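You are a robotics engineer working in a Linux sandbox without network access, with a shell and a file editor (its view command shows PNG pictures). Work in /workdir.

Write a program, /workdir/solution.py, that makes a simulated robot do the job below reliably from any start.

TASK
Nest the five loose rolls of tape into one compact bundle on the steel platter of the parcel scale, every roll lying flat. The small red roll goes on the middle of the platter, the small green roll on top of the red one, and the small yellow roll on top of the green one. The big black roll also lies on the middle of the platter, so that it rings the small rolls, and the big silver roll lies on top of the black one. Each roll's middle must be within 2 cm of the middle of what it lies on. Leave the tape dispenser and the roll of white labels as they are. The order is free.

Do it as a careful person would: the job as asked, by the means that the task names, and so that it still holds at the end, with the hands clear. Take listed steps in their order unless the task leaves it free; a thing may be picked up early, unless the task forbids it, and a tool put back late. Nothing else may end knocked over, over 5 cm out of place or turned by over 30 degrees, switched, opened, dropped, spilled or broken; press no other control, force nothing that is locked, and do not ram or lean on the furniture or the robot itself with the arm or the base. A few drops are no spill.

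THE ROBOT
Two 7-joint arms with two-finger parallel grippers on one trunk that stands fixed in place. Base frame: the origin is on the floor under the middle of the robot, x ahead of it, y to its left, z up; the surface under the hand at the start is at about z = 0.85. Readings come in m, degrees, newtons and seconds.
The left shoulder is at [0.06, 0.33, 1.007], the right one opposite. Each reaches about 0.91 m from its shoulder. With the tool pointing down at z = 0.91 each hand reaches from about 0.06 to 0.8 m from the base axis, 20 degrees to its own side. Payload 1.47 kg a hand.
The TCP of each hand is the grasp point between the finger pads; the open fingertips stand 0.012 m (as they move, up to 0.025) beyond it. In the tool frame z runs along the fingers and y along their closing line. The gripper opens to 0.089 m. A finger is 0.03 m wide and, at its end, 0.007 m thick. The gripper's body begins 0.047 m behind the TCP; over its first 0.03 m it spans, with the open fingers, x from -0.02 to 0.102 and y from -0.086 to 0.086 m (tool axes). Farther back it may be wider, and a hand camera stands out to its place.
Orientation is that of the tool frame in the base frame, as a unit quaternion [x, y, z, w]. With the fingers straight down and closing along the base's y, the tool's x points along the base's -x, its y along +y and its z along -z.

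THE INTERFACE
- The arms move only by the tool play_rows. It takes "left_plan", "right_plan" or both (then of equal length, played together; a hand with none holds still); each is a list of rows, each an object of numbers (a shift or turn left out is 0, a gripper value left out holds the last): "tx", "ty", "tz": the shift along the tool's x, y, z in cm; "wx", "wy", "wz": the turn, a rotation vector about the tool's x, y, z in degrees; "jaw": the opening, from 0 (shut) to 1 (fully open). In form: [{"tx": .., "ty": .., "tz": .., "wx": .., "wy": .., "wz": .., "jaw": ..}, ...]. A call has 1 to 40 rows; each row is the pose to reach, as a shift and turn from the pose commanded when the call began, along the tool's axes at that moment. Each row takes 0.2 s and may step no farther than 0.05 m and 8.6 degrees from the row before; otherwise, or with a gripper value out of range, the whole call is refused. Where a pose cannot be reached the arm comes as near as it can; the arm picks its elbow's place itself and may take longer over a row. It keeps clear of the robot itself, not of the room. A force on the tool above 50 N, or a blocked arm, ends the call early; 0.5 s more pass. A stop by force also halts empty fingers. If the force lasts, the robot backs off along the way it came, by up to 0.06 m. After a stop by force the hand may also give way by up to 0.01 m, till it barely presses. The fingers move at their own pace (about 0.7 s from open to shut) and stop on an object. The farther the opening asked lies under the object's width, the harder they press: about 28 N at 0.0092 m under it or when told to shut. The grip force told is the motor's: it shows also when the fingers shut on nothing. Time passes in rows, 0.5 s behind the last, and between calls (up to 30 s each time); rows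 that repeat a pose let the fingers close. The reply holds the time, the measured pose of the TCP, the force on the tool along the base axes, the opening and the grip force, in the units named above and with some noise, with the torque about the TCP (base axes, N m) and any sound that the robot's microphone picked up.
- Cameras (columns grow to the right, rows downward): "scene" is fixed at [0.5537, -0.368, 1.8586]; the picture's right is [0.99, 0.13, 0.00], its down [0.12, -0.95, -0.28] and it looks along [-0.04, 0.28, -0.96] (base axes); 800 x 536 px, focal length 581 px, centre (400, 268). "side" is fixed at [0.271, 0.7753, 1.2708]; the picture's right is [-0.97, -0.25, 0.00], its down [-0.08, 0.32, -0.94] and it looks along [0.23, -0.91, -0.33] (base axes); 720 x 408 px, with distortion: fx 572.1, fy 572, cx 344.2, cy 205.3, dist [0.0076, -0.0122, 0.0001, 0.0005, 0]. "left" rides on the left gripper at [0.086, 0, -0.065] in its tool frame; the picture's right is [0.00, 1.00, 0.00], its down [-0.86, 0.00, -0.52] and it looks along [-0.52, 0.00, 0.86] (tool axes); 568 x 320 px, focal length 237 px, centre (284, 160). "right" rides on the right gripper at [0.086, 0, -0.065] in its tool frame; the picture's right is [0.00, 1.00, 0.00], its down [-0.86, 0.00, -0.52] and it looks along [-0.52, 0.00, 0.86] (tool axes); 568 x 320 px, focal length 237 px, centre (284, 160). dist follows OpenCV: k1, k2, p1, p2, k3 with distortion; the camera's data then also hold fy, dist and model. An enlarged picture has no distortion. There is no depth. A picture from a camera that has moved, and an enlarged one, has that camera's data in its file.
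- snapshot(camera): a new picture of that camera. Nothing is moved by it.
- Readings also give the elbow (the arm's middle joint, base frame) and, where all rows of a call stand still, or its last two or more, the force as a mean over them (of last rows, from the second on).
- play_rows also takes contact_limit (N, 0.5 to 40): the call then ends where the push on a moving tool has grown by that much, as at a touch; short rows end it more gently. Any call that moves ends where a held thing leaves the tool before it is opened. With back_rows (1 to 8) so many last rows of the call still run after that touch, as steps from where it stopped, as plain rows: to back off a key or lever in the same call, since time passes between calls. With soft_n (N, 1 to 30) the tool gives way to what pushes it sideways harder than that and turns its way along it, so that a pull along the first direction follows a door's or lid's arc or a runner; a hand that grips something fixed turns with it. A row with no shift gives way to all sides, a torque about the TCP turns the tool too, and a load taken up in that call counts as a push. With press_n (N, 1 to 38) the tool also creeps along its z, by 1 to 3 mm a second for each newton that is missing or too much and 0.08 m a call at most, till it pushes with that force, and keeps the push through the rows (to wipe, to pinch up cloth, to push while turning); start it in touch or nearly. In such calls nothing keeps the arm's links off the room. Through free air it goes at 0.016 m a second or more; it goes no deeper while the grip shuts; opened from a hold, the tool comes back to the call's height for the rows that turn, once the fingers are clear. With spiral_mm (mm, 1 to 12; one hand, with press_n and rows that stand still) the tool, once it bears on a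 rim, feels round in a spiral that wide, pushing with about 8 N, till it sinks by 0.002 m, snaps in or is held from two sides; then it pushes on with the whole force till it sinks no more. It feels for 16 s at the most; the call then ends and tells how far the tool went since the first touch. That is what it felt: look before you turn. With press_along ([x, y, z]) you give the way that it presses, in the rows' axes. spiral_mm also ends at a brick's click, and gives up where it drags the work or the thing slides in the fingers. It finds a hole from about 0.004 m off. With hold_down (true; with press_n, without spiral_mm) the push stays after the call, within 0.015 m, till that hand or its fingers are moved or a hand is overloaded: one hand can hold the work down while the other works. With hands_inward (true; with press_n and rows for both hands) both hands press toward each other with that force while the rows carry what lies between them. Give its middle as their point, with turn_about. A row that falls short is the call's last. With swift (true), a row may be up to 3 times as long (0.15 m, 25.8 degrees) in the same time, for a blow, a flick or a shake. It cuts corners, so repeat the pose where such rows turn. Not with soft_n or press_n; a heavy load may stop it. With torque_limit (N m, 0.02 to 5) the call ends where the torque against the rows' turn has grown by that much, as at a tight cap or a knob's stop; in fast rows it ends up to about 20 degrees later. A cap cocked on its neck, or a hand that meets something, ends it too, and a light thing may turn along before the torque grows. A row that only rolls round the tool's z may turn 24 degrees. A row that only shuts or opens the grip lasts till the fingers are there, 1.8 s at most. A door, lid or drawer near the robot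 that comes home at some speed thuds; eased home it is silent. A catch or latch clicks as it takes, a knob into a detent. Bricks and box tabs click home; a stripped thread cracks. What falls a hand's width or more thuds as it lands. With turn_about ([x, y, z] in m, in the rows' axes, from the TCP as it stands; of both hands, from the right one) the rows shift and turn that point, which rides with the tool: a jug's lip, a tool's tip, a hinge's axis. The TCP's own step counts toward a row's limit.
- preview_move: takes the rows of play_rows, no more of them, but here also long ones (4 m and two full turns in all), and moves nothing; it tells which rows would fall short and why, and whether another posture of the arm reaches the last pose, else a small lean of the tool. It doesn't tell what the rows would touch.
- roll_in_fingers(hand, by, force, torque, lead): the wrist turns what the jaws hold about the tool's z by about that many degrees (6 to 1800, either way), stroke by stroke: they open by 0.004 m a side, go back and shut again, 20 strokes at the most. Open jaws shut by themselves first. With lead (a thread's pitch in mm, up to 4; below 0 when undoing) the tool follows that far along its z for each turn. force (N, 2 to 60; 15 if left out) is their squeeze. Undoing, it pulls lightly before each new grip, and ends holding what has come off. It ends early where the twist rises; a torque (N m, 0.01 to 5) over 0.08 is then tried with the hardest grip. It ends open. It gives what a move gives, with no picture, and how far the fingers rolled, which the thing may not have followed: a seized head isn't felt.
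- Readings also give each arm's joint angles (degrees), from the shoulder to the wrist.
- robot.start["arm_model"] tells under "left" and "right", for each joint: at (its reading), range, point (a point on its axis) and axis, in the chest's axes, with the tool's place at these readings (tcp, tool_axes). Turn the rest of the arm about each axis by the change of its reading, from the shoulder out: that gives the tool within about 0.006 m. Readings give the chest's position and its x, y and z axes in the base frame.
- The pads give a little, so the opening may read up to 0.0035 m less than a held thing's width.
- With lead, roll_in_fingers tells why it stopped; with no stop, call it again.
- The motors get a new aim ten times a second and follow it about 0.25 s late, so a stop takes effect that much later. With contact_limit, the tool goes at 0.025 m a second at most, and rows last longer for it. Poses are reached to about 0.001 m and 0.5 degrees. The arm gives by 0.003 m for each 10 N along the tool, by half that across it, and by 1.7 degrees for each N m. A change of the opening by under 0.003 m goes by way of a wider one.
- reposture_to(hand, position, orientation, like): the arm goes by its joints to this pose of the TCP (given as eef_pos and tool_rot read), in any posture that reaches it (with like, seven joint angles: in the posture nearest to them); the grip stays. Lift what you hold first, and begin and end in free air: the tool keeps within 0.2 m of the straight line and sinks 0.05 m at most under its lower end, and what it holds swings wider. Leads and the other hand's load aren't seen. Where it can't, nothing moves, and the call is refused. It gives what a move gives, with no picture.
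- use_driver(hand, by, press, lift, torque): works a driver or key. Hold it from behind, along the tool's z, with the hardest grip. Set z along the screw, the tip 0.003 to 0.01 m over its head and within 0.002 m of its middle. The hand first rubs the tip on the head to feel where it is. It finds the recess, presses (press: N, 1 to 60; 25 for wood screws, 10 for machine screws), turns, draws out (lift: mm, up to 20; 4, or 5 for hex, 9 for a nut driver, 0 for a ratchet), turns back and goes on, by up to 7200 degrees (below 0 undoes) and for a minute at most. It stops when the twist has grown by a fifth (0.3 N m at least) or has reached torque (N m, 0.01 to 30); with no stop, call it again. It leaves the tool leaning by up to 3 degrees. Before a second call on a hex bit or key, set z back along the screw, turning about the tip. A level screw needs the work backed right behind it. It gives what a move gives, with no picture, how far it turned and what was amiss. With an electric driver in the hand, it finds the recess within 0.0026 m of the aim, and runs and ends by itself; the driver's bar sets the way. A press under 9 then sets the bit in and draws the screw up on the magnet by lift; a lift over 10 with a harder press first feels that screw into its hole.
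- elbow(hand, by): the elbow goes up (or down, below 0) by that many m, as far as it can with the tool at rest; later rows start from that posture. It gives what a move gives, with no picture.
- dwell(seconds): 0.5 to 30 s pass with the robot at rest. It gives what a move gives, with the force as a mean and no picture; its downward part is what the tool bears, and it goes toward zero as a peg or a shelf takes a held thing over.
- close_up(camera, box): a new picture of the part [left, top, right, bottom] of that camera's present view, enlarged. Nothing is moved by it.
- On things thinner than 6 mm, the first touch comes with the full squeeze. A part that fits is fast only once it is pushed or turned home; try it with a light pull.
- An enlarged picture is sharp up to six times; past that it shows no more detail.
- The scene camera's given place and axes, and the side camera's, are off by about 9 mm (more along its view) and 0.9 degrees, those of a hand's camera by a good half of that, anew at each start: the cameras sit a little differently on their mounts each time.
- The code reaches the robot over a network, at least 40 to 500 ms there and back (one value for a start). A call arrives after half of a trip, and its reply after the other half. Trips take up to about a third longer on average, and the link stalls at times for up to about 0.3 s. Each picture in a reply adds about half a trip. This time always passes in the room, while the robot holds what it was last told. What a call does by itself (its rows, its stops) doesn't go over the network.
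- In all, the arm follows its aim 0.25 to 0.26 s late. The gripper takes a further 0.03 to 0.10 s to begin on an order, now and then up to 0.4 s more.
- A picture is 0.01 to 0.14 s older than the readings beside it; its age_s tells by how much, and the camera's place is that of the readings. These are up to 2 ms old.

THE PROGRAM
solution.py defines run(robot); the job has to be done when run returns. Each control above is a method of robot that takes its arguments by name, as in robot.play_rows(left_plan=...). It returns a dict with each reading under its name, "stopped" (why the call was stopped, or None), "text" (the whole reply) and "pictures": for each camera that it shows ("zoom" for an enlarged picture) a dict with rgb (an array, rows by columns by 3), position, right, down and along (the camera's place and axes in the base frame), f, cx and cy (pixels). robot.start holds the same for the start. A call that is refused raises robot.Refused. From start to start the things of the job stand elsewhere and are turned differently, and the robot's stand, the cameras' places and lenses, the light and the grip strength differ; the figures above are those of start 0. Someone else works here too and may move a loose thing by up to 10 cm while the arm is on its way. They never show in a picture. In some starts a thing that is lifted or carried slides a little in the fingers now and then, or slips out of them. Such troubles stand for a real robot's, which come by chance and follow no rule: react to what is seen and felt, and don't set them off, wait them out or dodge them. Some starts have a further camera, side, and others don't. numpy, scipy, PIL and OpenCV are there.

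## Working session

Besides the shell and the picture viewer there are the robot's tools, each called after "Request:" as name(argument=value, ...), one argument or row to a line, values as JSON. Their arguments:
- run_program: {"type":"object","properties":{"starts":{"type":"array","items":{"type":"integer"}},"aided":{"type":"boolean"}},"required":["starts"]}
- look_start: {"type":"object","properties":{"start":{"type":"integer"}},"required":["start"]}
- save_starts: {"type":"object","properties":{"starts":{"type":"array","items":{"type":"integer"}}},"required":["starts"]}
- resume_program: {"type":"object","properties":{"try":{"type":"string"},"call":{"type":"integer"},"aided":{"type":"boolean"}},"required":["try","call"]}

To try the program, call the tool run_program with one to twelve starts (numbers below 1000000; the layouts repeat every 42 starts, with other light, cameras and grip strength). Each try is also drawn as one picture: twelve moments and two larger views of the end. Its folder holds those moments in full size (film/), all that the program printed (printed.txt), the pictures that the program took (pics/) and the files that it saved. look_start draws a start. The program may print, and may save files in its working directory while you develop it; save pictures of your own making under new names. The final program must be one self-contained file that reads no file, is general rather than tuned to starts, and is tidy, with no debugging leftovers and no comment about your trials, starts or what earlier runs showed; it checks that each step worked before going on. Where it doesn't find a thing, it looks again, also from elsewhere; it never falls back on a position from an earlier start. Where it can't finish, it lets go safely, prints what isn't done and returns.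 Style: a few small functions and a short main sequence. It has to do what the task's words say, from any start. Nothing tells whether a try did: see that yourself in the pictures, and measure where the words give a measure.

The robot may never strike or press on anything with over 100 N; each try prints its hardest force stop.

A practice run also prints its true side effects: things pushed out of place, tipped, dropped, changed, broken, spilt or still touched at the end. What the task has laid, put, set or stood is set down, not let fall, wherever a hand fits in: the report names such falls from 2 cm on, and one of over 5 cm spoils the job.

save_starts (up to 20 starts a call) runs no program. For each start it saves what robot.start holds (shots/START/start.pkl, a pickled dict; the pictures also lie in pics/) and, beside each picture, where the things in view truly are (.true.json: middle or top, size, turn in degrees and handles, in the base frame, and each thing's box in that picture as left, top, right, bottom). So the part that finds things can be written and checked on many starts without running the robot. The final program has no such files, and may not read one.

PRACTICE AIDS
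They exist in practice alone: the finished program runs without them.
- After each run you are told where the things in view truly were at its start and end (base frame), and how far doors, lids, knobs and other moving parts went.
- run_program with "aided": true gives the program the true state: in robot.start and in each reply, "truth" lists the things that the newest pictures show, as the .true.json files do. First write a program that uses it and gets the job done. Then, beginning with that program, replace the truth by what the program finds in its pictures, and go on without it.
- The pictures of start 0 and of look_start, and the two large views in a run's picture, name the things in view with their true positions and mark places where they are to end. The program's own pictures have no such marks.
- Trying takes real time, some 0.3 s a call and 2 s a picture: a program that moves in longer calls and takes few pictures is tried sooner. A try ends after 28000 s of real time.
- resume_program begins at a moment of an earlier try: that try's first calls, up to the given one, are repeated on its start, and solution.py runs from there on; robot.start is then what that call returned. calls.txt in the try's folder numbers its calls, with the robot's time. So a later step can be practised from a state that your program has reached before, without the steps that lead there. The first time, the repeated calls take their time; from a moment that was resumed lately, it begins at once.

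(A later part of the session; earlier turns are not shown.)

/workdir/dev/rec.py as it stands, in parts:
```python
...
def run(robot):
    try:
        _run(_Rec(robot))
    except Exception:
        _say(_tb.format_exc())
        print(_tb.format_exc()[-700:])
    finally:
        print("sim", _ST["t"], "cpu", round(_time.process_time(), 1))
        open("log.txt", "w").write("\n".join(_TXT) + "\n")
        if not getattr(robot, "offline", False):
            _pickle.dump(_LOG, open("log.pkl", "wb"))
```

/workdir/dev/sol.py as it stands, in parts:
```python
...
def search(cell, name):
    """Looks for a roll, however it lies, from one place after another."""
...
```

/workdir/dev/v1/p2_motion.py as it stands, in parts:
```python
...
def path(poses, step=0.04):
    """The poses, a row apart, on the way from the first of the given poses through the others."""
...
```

```bash
cd /workdir; for s in 18 4 9 16 3; do echo == $s; grep -m1 -B9 -A1 "< inspect_platter" runs/006_start$s/log.txt | sed -e 's/ F \[[^]]*\]//; s/ \+/ /g' | cut -c1-170 | grep -v play_rows; done
```

```text
== 18
 262.1 < add_to_bundle = None cpu 0.9
 262.1 > inspect_platter 
 264.5 #154 snap right pic 39
 264.5 < find_near = silver([0.6616, -0.2233, 1.003] tilt 8.7 err [-3.1, 1.6, -0.7] ttilt 0) cpu 0.2
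 264.5 < find_near = None cpu 0.1
 264.5 < find_near = None cpu 0.1
 264.5 < find_near = None cpu 0.1
 264.5 < find_near = None cpu 0.1
 264.5 < inspect_platter = None cpu 0.8
 264.5 > withdraw 
== 4
 293.8 < add_to_bundle = None cpu 1.1
 293.8 > inspect_platter 
 296.6 #190 snap right pic 48
 296.6 < find_near = silver([0.7089, -0.1696, 1.0029] tilt 15.2 err [-4.1, 0.5, -0.3] ttilt 0) cpu 0.1
 296.6 < find_near = yellow([0.7077, -0.1714, 0.9621] tilt 3.8 err [-1.8, 1.2, -2.4] ttilt 0) cpu 0.1
 296.6 < find_near = None cpu 0.1
 296.6 < find_near = None cpu 0.2
 296.6 < find_near = None cpu 0.1
 296.6 < inspect_platter = None cpu 0.8
 296.6 > withdraw 
== 9
 219.7 < add_to_bundle = None cpu 1.0
 219.7 > inspect_platter 
 221.6 #156 snap right pic 41
 221.6 < find_near = silver([0.6595, -0.2703, 1.0042] tilt 14.7 err [-3.3, 1.8, 1.0] ttilt 0) cpu 0.1
 221.6 < find_near = yellow([0.6585, -0.2675, 0.9637] tilt 8.1 err [-0.3, -0.6, -0.7] ttilt 0) cpu 0.1
 221.6 < find_near = None cpu 0.2
 221.6 < find_near = None cpu 0.2
 221.6 < find_near = None cpu 0.1
 221.6 < inspect_platter = None cpu 0.8
 221.6 > withdraw 
== 16
 94.8 #58 snap scene pic 16
 94.8 < spot_on_bench green = green([0.3555, 0.1344, 0.869] tilt 0.0 err [-8.5, 1.4, 0.5] ttilt 0) cpu 0.1
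 94.8 < spot_on_bench black = black([0.7519, 0.077, 0.898] tilt 0.0 err [-3.1, 6.0, 0.0] ttilt 0) cpu 0.1
 94.8 < spot_on_bench yellow = yellow([0.2336, -0.0553, 0.869] tilt 0.0 err [-8.4, -3.3, 0.5] ttilt 0) cpu 0.1
 94.8 < spot_on_bench silver = silver([0.5496, 0.2999, 0.898] tilt 0.0 err [-8.4, 5.9, 0.0] ttilt 0) cpu 0.2
 94.8 > inspect_platter ()
 98.7 #60 snap right pic 17
 98.7 < find_near = red([0.5074, -0.2713, 0.9243] tilt 5.0 err [-0.9, 1.2, -2.2] ttilt 0) cpu 0.2
 98.7 < inspect_platter = None cpu 0.2
 98.7 < map_bench = None cpu 0.2
== 3
 117.5 #61 snap scene pic 17
 117.5 < spot_on_bench black = black([0.7062, 0.1257, 0.898] tilt 0.0 err [-7.8, -1.3, 0.0] ttilt 0) cpu 0.2
 117.5 < spot_on_bench yellow = yellow([0.5945, 0.3548, 0.869] tilt 0.0 err [-10.5, -0.2, 0.5] ttilt 0) cpu 0.1
 117.5 < spot_on_bench silver = silver([0.7866, 0.3603, 0.898] tilt 0.0 err [-9.4, 2.3, 0.0] ttilt 0) cpu 0.2
 117.5 > inspect_platter ()
 123.0 #63 snap right pic 18
 123.0 < find_near = green([0.6601, -0.2207, 0.9438] tilt 3.1 err [-0.4, 0.3, -1.7] ttilt 0) cpu 0.1
 123.0 < find_near = None cpu 0.1
 123.0 < inspect_platter = None cpu 0.2
 123.0 < map_bench = None cpu 0.1
```

```bash
cd /workdir; cat > dev/slips.py <<'EOF'
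import sys,pickle,glob,numpy as np
from scipy.spatial.transform import Rotation as Rot
for d in sorted(glob.glob(sys.argv[1]),key=lambda d:int(d.split('start')[1])):
    L=pickle.load(open(d+'/log.pkl','rb')); out=[]; car={}
    for i,(name,k,rep) in enumerate(L):
        if isinstance(rep,str): out.append('REFUSED'); continue
        if name=='snapshot':
            h=k['camera']
            if h in car and rep.get('truth'):
                p=np.array(last[h+'_eef_pos']); R=Rot.from_quat(last[h+'_tool_rot'])
                t=min((t for t in rep['truth'] if t['name'] in('duct tape','insulating tape')),key=lambda t:np.linalg.norm(np.array(t['centre'])-p))
                car[h]['rel'].append((R.inv().apply(np.array(t['centre'])-p),R,t['tilt']))
            continue
        for h in('left','right'):
            rows=k.get(h+'_plan')
            if not rows: continue
            if rows[0].get('jaw')==0 and rep[h+'_width']>0.012: car[h]=dict(t=rep['t'],w=rep[h+'_width'],rel=[],dist=0,p=np.array(rep[h+'_eef_pos']),ff=rep[h+'_finger_force'])
            elif h in car:
                c=car[h]; p=np.array(rep[h+'_eef_pos']); c['dist']+=np.linalg.norm(p-c['p']); c['p']=p
                lost=rep[h+'_width']<0.012
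                if lost or 'jaw' in rows[0]:
                    sl=[c['rel'][j][1].apply(c['rel'][j][0]-c['rel'][j-1][0])*1000 for j in range(1,len(c['rel']))]
                    sl=[np.round(s).astype(int).tolist() for s in sl if np.linalg.norm(s)>2]
                    out.append('%s%s'%('B' if c['w']<.04 else 's',h[0])+('@%d'%c['t'] if lost or sl else '')+(' slide%s'%sl if sl else '')+(' LOST(+%.1fs %.2fm at %s)'%(rep['t']-c['t'],c['dist'],np.round(p,2).tolist()) if lost else ''))
                    ff=c['ff']; del car[h]
        last=rep
    print(d.split('/')[1],'ff',ff,', '.join(out))
EOF
python3 dev/slips.py 'runs/006*'; grep -B12 -A3 "stopped on its way" runs/006_start16/log.txt | head -17 | sed -e 's/ \+/ /g' | cut -c1-200
```

```text
Traceback (most recent call last):
  File "/workdir/dev/slips.py", line 4, in <module>
    L=pickle.load(open(d+'/log.pkl','rb')); out=[]; car={}
                  ~~~~^^^^^^^^^^^^^^^^^^^
FileNotFoundError: [Errno 2] No such file or directory: 'runs/006_start0/log.pkl'
```

```bash
cd /workdir; ls -la runs/006*/log.pkl | cut -c24-; ls runs/006_start0 ; ls runs/006_start0/pics | wc -l;  ls runs/006_start5/pics | wc -l; du -sh runs/006_start0; grep -B12 -A3 "stopped on its way" runs/006_start16/log.txt | head -17 | sed -e 's/ \+/ /g' | cut -c1-200; python3 -c "
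import pickle
L=pickle.load(open('runs/006_start19/log.pkl','rb'))
for i in (1,3):
  print({k:len(pickle.dumps(v)) for k,v in L[i][2].items()})"
```

```text
calls.txt
film
film.png
log.txt
pics
printed.txt
solution.py
312
440
44M	runs/006_start0ls: cannot access 'runs/006*/log.pkl': No such file or directory
Traceback (most recent call last):
  File "<string>", line 3, in <module>
    L=pickle.load(open('runs/006_start19/log.pkl','rb'))
                  ~~~~^^^^^^^^^^^^^^^^^^^^^^^^^^^^^^^^^
FileNotFoundError: [Errno 2] No such file or directory: 'runs/006_start19/log.pkl'
```

```bash
cd /workdir; sed -i 's/if not getattr(robot, "offline", False):/if type(robot).__name__ != "Mock":/' dev/rec.py; cat > dev/slips.py <<'EOF'
import sys,glob,re,numpy as np
for d in sorted(glob.glob(sys.argv[1]),key=lambda d:int(d.split('start')[1])):
    out=[]; c=None; pose=None; name=None
    for l in open(d+'/log.txt'):
        m=re.search(r'> pick_up +(\w+) (\w+)',l)
        if m: side,name=m.groups(); c=None; picking=True; continue
        m=re.search(r'([\d.]+) +#\d+ play_rows (\w+) \d+ (cl)? P\(\[([^]]*)\] lean (\d+) yaw (-?\d+)\) w ([\d.]+)',l)
        if m and name and m.group(2)==side:
            t=float(m.group(1)); p=np.array(eval(m.group(4))); w=float(m.group(7)); lean=int(m.group(5))
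            if c is None and picking and (0.056<w<0.066 or 0.016<w<0.034) and (name in('black','silver'))==(w<.04):
                c=dict(t=t,w=w,rel=[],dist=0,p=p,lean=lean); picking=False
            elif c:
                c['dist']+=np.linalg.norm(p-c['p']); c['p']=p
                lost=w<0.012
                if lost or w>c['w']+0.008:
                    r=c['rel']; sl=[(round((r[j][0]-r[j-1][0])*1000),round(r[j][1]-r[j-1][1])) for j in range(1,len(r))]
                    sl=[s for s in sl if abs(s[0])>2 or abs(s[1])>2]
                    out.append(name[0]+side[0].upper()+('@%d'%c['t'] if lost or sl else '')+(' slide%s'%sl if sl else '')+(' LOST(+%.1fs %.2fm lean%d at %s)'%(t-c['t'],c['dist'],c['lean'],np.round(p,2).tolist()) if lost else ''))
                    c=None
        m=re.search(r'< find_\w+ .*= (\w+)\(\[([^]]*)\] tilt ([\d.]+) err \[([^]]*)\] ttilt (\d+)',l)
        if m and c and m.group(1)==name:
            c['rel'].append((eval(m.group(2))[2]-eval(m.group(4))[2]/1000-c['p'][2],int(m.group(5))))
    print(d.split('/')[1],', '.join(out))
EOF
python3 dev/slips.py 'runs/006*'; grep -B9 -A3 "stopped on its way" runs/006_start16/log.txt | head -17 | sed -e 's/ \+/ /g' | cut -c1-200;  grep -n "STOP" runs/006_start16/log.txt | grep -v "force on the tool changed" | cut -c1-250
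```

```text
006_start0 rR, gR, bR, bR@99 slide[(-3, 1), (-6, 0)], yR, sL@155 LOST(+3.7s 0.20m lean0 at [0.6, 0.19, 0.94]), yR, sL, sR, sR, sR, sR@358 LOST(+4.2s 0.21m lean0 at [0.55, -0.14, 1.0]), yR, sR@436 LOST(+3.8s 0.21m lean30 at [0.51, -0.04, 0.94]), yR, yR
006_start1 rR, gL, gR, bL, bR, yL, yR, sL, sR
006_start3 rR@41 slide[(-4, 1)], gR, bL@106 LOST(+4.9s 0.25m lean22 at [0.6, 0.02, 0.93]), bL@143 slide[(-4, 1)], bR, yL, yR@254 slide[(-6, 2)], sL, sR@328 slide[(-7, 1)], sR, yR, sR@439 LOST(+4.5s 0.19m lean0 at [0.63, -0.12, 1.01]), yR
006_start4 rR, gR, bL@102 slide[(-4, 1)], bR, yL, yR, sL, sR, sR, sR, sR
006_start5 rR, gR, bR, bR@122 LOST(+5.1s 0.20m lean0 at [0.66, -0.19, 1.03]), gR, bR, yR, sL@251 slide[(-4, 1)], sR, sR, yR, sR@395 slide[(-4, 0)], sR, yR, sR@501 LOST(+4.7s 0.20m lean0 at [0.67, -0.18, 1.03]), yR, sR, sR, yR, sR, sR, yR, sR@768 LOST(+4.4s 0.20m lean0 at [0.67, -0.18, 1.03]), yR, sL@838 slide[(27, -36)], sR@876 slide[(-4, 0)], sR, yR@953 LOST(+9.4s 0.36m lean12 at [0.49, -0.06, 0.91]), bR@985 slide[(-7, 4)], gR, bR, yR, bR, gR, bR, yR, bR@1258 slide[(4, -5)], gR, bR@1321 LOST(+4.7s 0.20m lean0 at [0.54, -0.01, 0.99])
006_start9 rR, gR, bL, bR, yR, sL, sR, sR, yR, sR, sR, yR, sR
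006_start12 rR, gL, gR, bL, bR, yR, sL, sR
006_start14 rR, gL@67 LOST(+3.6s 0.14m lean12 at [0.44, 0.21, 0.91]), rR, gR, bR@131 slide[(-3, 1)], yL, yR, sL, sR, sR, yR@294 LOST(+2.0s 0.03m lean12 at [0.66, -0.17, 1.01]), yR, sR@339 LOST(+3.4s 0.17m lean0 at [0.6, -0.06, 1.0]), yR, sR@385 LOST(+4.3s 0.18m lean0 at [0.59, 0.01, 1.03]), yR
006_start15 rL@34 slide[(-4, 2)], rR@60 slide[(-10, 1)], gR, bL, bR@139 slide[(-4, -1)], yL@166 slide[(-4, 1)], yR, sL, sR
006_start16 rL, rR, gR@86 LOST(+3.6s 0.21m lean12 at [0.4, 0.0, 0.91]), gR@110 LOST(+3.9s 0.29m lean12 at [0.43, -0.11, 0.96]), rR, gR, bL, bR, yR, sL, sR@290 slide[(-3, 0)], sR, yR@358 slide[(-2, 3)], sR, sR@417 LOST(+3.2s 0.14m lean0 at [0.53, -0.21, 1.04]), sL@451 slide[(18, -31)], yR, sR, sR, sR@573 slide[(-7, 0)], sR, sR, sR, yR@698 LOST(+2.1s 0.02m lean12 at [0.51, -0.27, 1.01]), yR, sR
006_start18 rR, gR, bL, bR, yR, sL, sR, sR
006_start19 rR, gR, bR@77 slide[(10, -6), (-3, -3)], yR, sL, sR
106:  90.2   #56 play_rows right 18  P([0.3988, 0.0044, 0.913] lean 12 yaw -11) w 0.0 F [0.6, -2.0, 0.5] J [-49, -53, 84, 124, 51, 63, 22] ez 1.19 STOP  the held thing left the tool; the commanded  
140: 114.0   #69 play_rows right 16  P([0.4254, -0.1148, 0.9644] lean 12 yaw -0) w 0.0003 F [0.4, -1.4, -0.1] J [-35, -34, 61, 135, 31, 55, 8] ez 1.26 STOP  the held thing left the tool; the commanded  
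626: 421.3   #297 play_rows right 15  P([0.525, -0.2092, 1.0432] lean 1 yaw -30) w 0.0001 F [-0.6, 0.2, 0.2] J [-83, -24, 83, 104, 25, 80, 26] ez 1.28 STOP  the held thing left the tool; the commanded  
1133: 700.9   #509 play_rows right 4  P([0.5143, -0.2711, 1.0053] lean 12 yaw -30) w 0.0 F [0.3, 0.7, -0.2] J [-64, -28, 65, 124, 22, 60, 21] ez 1.28 STOP  the held thing left the tool; the commanded  
```

```bash
cd /workdir; cat > dev/after.py <<'EOF'
import sys,glob,re,cv2,numpy as np,json,os
def pics(d): return sorted(f for f in glob.glob(d+'/pics/*.png') if not os.path.basename(f).startswith('000'))
if __name__=='__main__':
  ims=[]
  for d in sorted(glob.glob(sys.argv[1]),key=lambda d:int(d.split('start')[1])):
    P=pics(d); want=None
    for l in open(d+'/log.txt'):
        m=re.search(r'([\d.]+) +! .*the (\w+) roll left the fingers',l)
        if m: want=m.groups()
        m=re.search(r'snap scene pic (\d+)',l)
        if m and want and int(m.group(1))<=len(P):
            f=P[int(m.group(1))-1]; i=cv2.imread(f)[60:500,200:640]; i=cv2.resize(i,(300,300),interpolation=cv2.INTER_AREA)
            cv2.putText(i,'%s %s@%d p%s'%(d.split('start')[1],want[1],float(want[0]),m.group(1)),(3,14),0,0.5,(255,0,255),2); ims.append(i); want=None
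  while len(ims)%6: ims.append(0*ims[0])
  cv2.imwrite('pics/m.png',np.vstack([np.hstack(ims[k:k+6]) for k in range(0,len(ims),6)]))
EOF
python3 dev/after.py 'runs/006*'; grep -n -B12 -A3 "hand was stopped" runs/006_start16/log.txt | head -20 | sed -e 's/ \+/ /g' | cut -c1-200; cat runs/006_start16/printed.txt | head -8
```

```text
the green roll left the fingers
the green roll left the fingers
the bundle is not complete
the bundle is not complete
the silver roll left the fingers
the right hand was stopped on its way
the bundle is not complete
the bundle is not complete
```

View /workdir/pics/m.png

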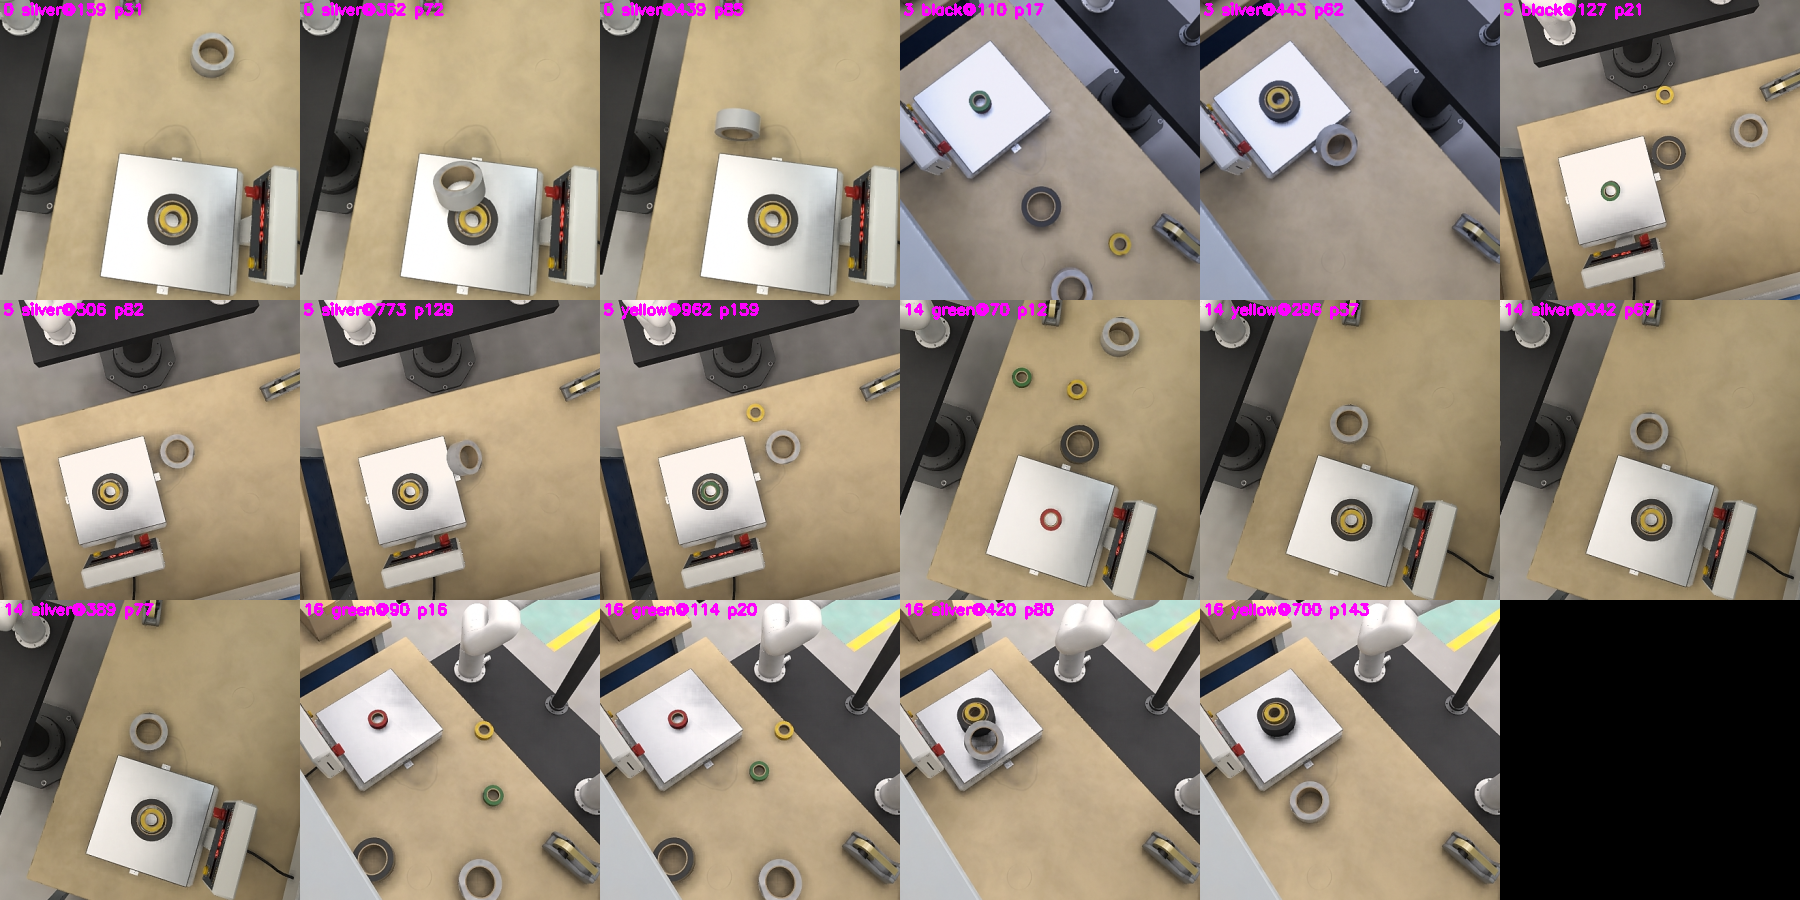

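```bash
cd /workdir; f(){ sed -e 's/ \+/ /g; s/cpu.*//' | cut -c1-190; }; sed -n 626,668p runs/006_start16/log.txt | f; echo; echo ==3; awk '$1>=443 && $1<=500' runs/006_start3/log.txt | grep -v play_rows | f | head -42
```

```text
 421.3 #297 play_rows right 15 P([0.525, -0.2092, 1.0432] lean 1 yaw -30) w 0.0001 F [-0.6, 0.2, 0.2] J [-83, -24, 83, 104, 25, 80, 26] ez 1.28 STOP the held thing left the tool; the command
 421.3 < withdraw = None 
 421.3 > take_stock 
 425.7 #298 play_rows right 15 P([0.2418, -0.4997, 1.1008] lean 0 yaw -0) w 0.0001 F [-0.1, 0.1, 0.1] J [-56, -45, 8, 131, 5, 93, -50] ez 1.25 
 425.7 #299 snap scene pic 80
 425.7 < spot_on_bench silver = None 
 425.7 > inspect_platter (silver)
 429.9 #300 play_rows right 12 P([0.4663, -0.2701, 1.097] lean 22 yaw 0) w 0.0889 F [-0.3, 1.6, -0.5] J [-49, -45, 42, 129, 36, 67, -20] ez 1.24 
 429.9 #301 snap right pic 81
 429.9 < find_any_way silver = silver([0.5422, -0.1686, 0.9764] tilt 31.8 err [-1.4, 0.3, -2.0] ttilt 31) 
 429.9 < find_near = yellow([0.5097, -0.2738, 0.9644] tilt 8.6 err [-2.5, -0.6, -0.0] ttilt 0) 
 429.9 < find_near = black([0.509, -0.2729, 0.9538] tilt 1.6 err [-0.8, 0.8, -2.2] ttilt 0) 
 429.9 < find_near = None 
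 429.9 < find_near = None 
 429.9 < inspect_platter = None 
 429.9 < map_bench = None 
 429.9 < take_stock = None 
 429.9 < next_move = (silver, False, left, P([0.5151, -0.1953, 1.003] lean 32 yaw -40)) 
 429.9 > approach left silver P([0.5151, -0.1953, 1.003] lean 32 yaw -40)
 438.5 #302 play_rows right 12 P([0.2406, -0.499, 1.0999] lean 0 yaw -0) w 0.0889 F [-0.4, 0.7, -0.3] J [-56, -45, 7, 132, 5, 93, -50] ez 1.25 
 443.3 #303 play_rows left 20 P([0.4633, -0.048, 1.0782] lean 25 yaw -32) w 0.0499 F [-0.1, -0.2, 0.5] J [-30, 56, 103, 93, -39, 79, 37] ez 1.18 
 445.2 #304 play_rows left 6 P([0.5198, -0.1813, 1.0755] lean 32 yaw -40) w 0.0499 F [0.9, -0.2, -0.9] J [2, 62, 89, 59, -44, 79, 24] ez 1.14 
 445.2 #305 snap left pic 82
 445.2 < find_near = silver([0.5395, -0.1687, 0.9781] tilt 31.6 err [-4.1, 0.3, -0.3] ttilt 31) 
 445.2 < approach = P([0.5125, -0.1954, 1.0047] lean 32 yaw -40) 
 445.2 > pick_up left silver P([0.5125, -0.1954, 1.0047] lean 32 yaw -40)
 448.2 #306 play_rows left 2 cl P([0.5161, -0.1816, 1.025] lean 32 yaw -40) w 0.0499 F [0.5, 0.2, 1.1] J [-2, 65, 89, 69, -46, 73, 26] ez 1.13 
 449.6 #307 play_rows left 1 cl P([0.5123, -0.194, 1.0079] lean 32 yaw -40) w 0.0499 F [-0.1, 0.5, 1.3] J [-1, 66, 87, 70, -47, 70, 27] ez 1.12 
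 450.5 #308 play_rows left 1 cl P([0.5131, -0.1951, 1.0048] lean 32 yaw -40) w 0.0499 F [0.3, -0.2, 0.6] J [-1, 66, 87, 69, -47, 71, 26] ez 1.12 
 451.7 #309 play_rows left 1 P([0.5129, -0.1953, 1.0049] lean 31 yaw -40) w 0.022 F [-0.1, -0.3, -0.8] J [0, 66, 87, 69, -47, 71, 26] ez 1.12 
 452.5 #310 play_rows left 1 P([0.5124, -0.1947, 1.0301] lean 32 yaw -40) w 0.022 F [-0.2, 0.6, -2.6] J [1, 64, 87, 66, -45, 73, 26] ez 1.13 
 452.5 #311 snap left pic 83
 452.5 < find_near = silver([0.5354, -0.167, 1.0029] tilt 31.8 err [-3.9, -0.2, -0.5] ttilt 32) 
 452.5 < pick_up = True 
 452.5 > set_aside left
 455.3 #312 play_rows left 8 P([0.5556, -0.0377, 0.9281] lean 1 yaw -39) w 0.022 F [0.4, 0.1, -1.9] J [-7, 58, 76, 76, -54, 87, 24] ez 1.15 
 455.3 > lower left [0.58, 0.0, 0.85] 0.8500
 456.3 #313 play_rows left 1 P([0.5547, -0.0378, 0.9172] lean 1 yaw -39) w 0.0215 F [0.0, -0.7, -2.9] J [-8, 59, 77, 78, -56, 86, 26] ez 1.15 
 456.3 #314 snap left pic 84
 456.3 < find_near = silver([0.579, -0.0001, 0.907] tilt 1.1 err [-3.5, 0.8, -1.0] ttilt 1) 
 457.5 #315 play_rows left 1 cl P([0.5558, -0.0386, 0.9125] lean 1 yaw -39) w 0.0215 F [0.3, -0.7, -2.7] J [-8, 59, 76, 78, -57, 86, 26] ez 1.15 
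 458.7 #316 play_rows left 1 cl P([0.5554, -0.0395, 0.9066] lean 1 yaw -40) w 0.0215 F [0.6, -0.3, -3.9] J [-8, 59, 76, 79, -57, 85, 26] ez 1.15 STOP the force on the tool changed by as much
 458.7 < lower = True 

==3
 443.6 ! add_to_bundle Trouble the silver roll left the fingers
 443.6 > withdraw 
 448.8 < withdraw = None 
 448.8 > take_stock 
 448.8 #241 snap scene pic 62
 448.8 < spot_on_bench silver = silver([0.6013, -0.0144, 0.898] tilt 0.0 err [-9.7, 6.6, -28.0] ttilt 35) 
 448.8 > inspect_platter ()
 454.1 #243 snap right pic 63
 454.1 < find_near = yellow([0.6609, -0.2213, 0.9635] tilt 8.1 err [-1.4, -0.5, -0.9] ttilt 0) 
 454.1 < find_near = black([0.6602, -0.2221, 0.9548] tilt 0.5 err [-1.0, -0.1, -1.2] ttilt 0) 
 454.1 < find_near = None 
 454.1 < find_near = red([0.6609, -0.2216, 0.9657] tilt 11.4 err [-1.3, 0.9, 1.4] ttilt 0) 
 454.1 < inspect_platter = None 
 454.1 < map_bench = None 
 454.1 < take_stock = None 
 454.1 < next_move = (yellow, False, right, P([0.6564, -0.2198, 0.9816] lean 24 yaw -9)) 
 454.1 > approach right yellow P([0.6564, -0.2198, 0.9816] lean 24 yaw -9)
 457.0 #245 snap right pic 64
 457.0 < find_near = yellow([0.6607, -0.221, 0.9641] tilt 1.2 err [-0.3, 0.2, -0.4] ttilt 0) 
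 457.0 < approach = None 
 457.0 < next_move = (yellow, False, right, P([0.6584, -0.2201, 0.9815] lean 22 yaw -20)) 
 457.0 > approach right yellow P([0.6584, -0.2201, 0.9815] lean 22 yaw -20)
 459.3 #247 snap right pic 65
 459.3 < find_near = yellow([0.6607, -0.2209, 0.9637] tilt 1.4 err [-0.5, 0.3, -0.8] ttilt 0) 
 459.3 < approach = P([0.6585, -0.2201, 0.9815] lean 22 yaw -20) 
 459.3 > pick_up right yellow P([0.6585, -0.2201, 0.9815] lean 22 yaw -20)
 469.3 #253 snap right pic 66
 469.3 < find_near = yellow([0.661, -0.2192, 0.9888] tilt 0.4 err [-0.0, 0.8, -0.7] ttilt 0) 
 469.3 < pick_up = True 
 469.3 > set_aside right
 473.7 > lower right [0.45, 0.0, 0.85] 0.8500
 474.9 #256 snap right pic 67
 474.9 < find_near = yellow([0.451, 0.0007, 0.8795] tilt 0.2 err [-0.0, 0.7, -1.0] ttilt 0) 
 478.5 < lower = True 
 478.5 > let_go right
 482.4 #262 snap right pic 68
 482.4 < find_near = yellow([0.4497, -0.0, 0.868] tilt 0.6 err [-0.4, -0.0, -0.5] ttilt 0) 
 482.4 < let_go = None 
 482.4 < set_aside = None 
 482.4 < next_move = (red, False, right, P([0.6613, -0.222, 0.9824] lean 11 yaw -50)) 
 482.4 > approach right red P([0.6613, -0.222, 0.9824] lean 11 yaw -50)
 486.9 #264 snap right pic 69
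```

```bash
cd /workdir; f(){ sed -e 's/ \+/ /g; s/F \[[^]]*\]//' | cut -c1-180; }; awk '$1>=440 && $1<=620' runs/006_start0/log.txt | grep -i "silver\|snap\|inspect" | f | head -60; echo == 5;  awk '$1>=970 && $1<=1075' runs/006_start5/log.txt | grep  "find_\|!\|next_move" | f | head -24
```

```text
 445.4 #298 snap scene pic 85
 445.4 < spot_on_bench silver = None cpu 0.2
 445.4 > inspect_platter (silver)
 449.6 #300 snap right pic 86
 449.6 < find_any_way silver = None cpu 4.3
 449.6 < inspect_platter = None cpu 4.7
 455.9 #302 snap right pic 87
 457.6 #304 snap right pic 88
 465.5 #310 snap right pic 89
 467.3 #312 snap right pic 90
 470.7 #315 snap right pic 91
 476.2 #321 snap right pic 92
 476.2 > search silver
 481.2 #323 snap scene pic 93
 481.2 < spot_on_bench silver = None cpu 0.2
 481.2 < find_any_way silver = silver([0.4983, -0.0572, 0.8856] tilt 88.5 err [-0.6, 9.7, -23.0] ttilt 90) cpu 13.5
 481.2 < search = silver([0.4983, -0.0572, 0.8856] tilt 88.5 err [-0.6, 9.7, -23.0] ttilt 90) cpu 13.8
 481.2 < next_move = (silver, False, left, P([0.5344, -0.0614, 0.9109] lean 41 yaw -79)) cpu 14.0
 481.2 > approach left silver P([0.5344, -0.0614, 0.9109] lean 41 yaw -79)
 502.3 #326 snap left pic 94
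 503.6 #328 snap left pic 95
 503.6 < find_any_way silver = None cpu 1.9
 503.6 ! approach Trouble the silver roll is not where it was
 512.2 #331 snap scene pic 96
 512.2 < spot_on_bench silver = None cpu 0.2
 512.2 > inspect_platter (silver)
 517.1 #333 snap right pic 97
 517.1 < find_any_way silver = None cpu 6.2
 517.1 < inspect_platter = None cpu 6.7
 525.8 #335 snap right pic 98
 527.5 #337 snap right pic 99
 535.8 #343 snap right pic 100
 540.4 #346 snap right pic 101
 546.7 #352 snap right pic 102
 551.2 #354 snap right pic 103
 553.3 #356 snap right pic 104
 557.7 #358 snap scene pic 105
 557.7 < spot_on_bench silver = None cpu 0.2
 557.7 > inspect_platter (red, green, black, silver)
 562.5 #360 snap right pic 106
 562.5 < find_any_way silver = None cpu 5.5
 562.5 < inspect_platter = None cpu 6.1
 572.6 #362 snap scene pic 107
 572.6 #363 snap side pic 108
 579.5 #365 snap right pic 109
 583.1 #367 snap right pic 110
 588.0 #369 snap right pic 111
 593.8 #371 snap right pic 112
 602.2 #374 snap left pic 113
 605.3 #376 snap left pic 114
 610.2 #378 snap left pic 115
 615.2 #380 snap left pic 116
== 5
 973.4 < find_near = black([0.7109, -0.2716, 0.9525] tilt 1.8 err [-1.8, -0.6, -3.5] ttilt 0) cpu 0.1
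 973.4 < find_near = green([0.7106, -0.2716, 0.9477] tilt 19.4 err [-3.5, -0.8, 2.7] ttilt 0) cpu 0.2
 973.4 < find_near = None cpu 0.1
 973.4 < next_move = (black, False, right, P([0.7349, -0.3118, 0.9767] lean 22 yaw 40)) cpu 0.3
 977.3 < find_near = black([0.7105, -0.2716, 0.9537] tilt 0.5 err [-1.7, -0.7, -2.3] ttilt 0) cpu 0.1
 986.6 < find_near = black([0.7044, -0.2764, 0.979] tilt 0.8 err [-1.6, 0.3, -2.0] ttilt 0) cpu 0.1
 993.0 < find_near = black([0.5208, 0.129, 0.9028] tilt 3.8 err [-1.5, -0.4, -2.2] ttilt 4) cpu 0.1
1000.1 < find_near = black([0.5192, 0.1304, 0.8961] tilt 0.1 err [-0.9, -0.6, -1.9] ttilt 0) cpu 0.1
1000.1 < next_move = (green, False, right, P([0.7119, -0.2719, 0.9595] lean 3 yaw 10)) cpu 0.2
1004.9 < find_near = green([0.708, -0.2724, 0.9426] tilt 1.2 err [-2.2, -0.5, -2.9] ttilt 0) cpu 0.1
1004.9 < next_move = (green, True, right, P([0.7115, -0.2719, 0.9561] lean 12 yaw 10)) cpu 0.0
1007.2 < find_near = green([0.7088, -0.2723, 0.9439] tilt 1.3 err [-1.2, -0.5, -1.6] ttilt 0) cpu 0.1
1017.0 < find_near = green([0.7092, -0.2708, 0.9709] tilt 0.8 err [-0.7, 0.1, -0.6] ttilt 0) cpu 0.1
1019.2 < find_near = green([0.6667, -0.2798, 0.9689] tilt 1.1 err [-1.5, 0.3, -1.6] ttilt 1) cpu 0.1
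1019.2 < find_near = red([0.7084, -0.2724, 0.9244] tilt 2.3 err [-2.0, -0.4, -2.1] ttilt 0) cpu 0.1
1022.5 < find_near = green([0.7103, -0.272, 0.959] tilt 1.1 err [-0.5, -0.1, -0.5] ttilt 1) cpu 0.1
1029.5 < find_near = green([0.7106, -0.2727, 0.9445] tilt 2.0 err [-1.3, -0.0, -1.0] ttilt 0) cpu 0.1
1029.5 < next_move = (black, True, right, P([0.5279, 0.0849, 0.9099] lean 0 yaw 10)) cpu 0.0
1034.2 < find_near = black([0.5191, 0.1308, 0.8962] tilt 0.3 err [-1.0, -0.3, -1.8] ttilt 0) cpu 0.1
1043.3 < find_near = black([0.5187, 0.1301, 0.9214] tilt 0.5 err [-1.5, 0.0, -1.6] ttilt 0) cpu 0.1
1047.7 < find_near = black([0.6718, -0.1675, 1.0177] tilt 0.0 err [-1.2, 0.5, -1.3] ttilt 1) cpu 0.1
1047.7 < find_near = green([0.7097, -0.2735, 0.9434] tilt 1.7 err [-2.4, -0.8, -2.0] ttilt 0) cpu 0.1
1051.6 < find_near = black([0.7109, -0.2722, 1.0052] tilt 0.4 err [-1.0, 0.8, -1.8] ttilt 0) cpu 0.1
1062.5 < find_near = black([0.7116, -0.2736, 0.9538] tilt 0.2 err [-1.5, 0.4, -2.2] ttilt 0) cpu 0.1
```

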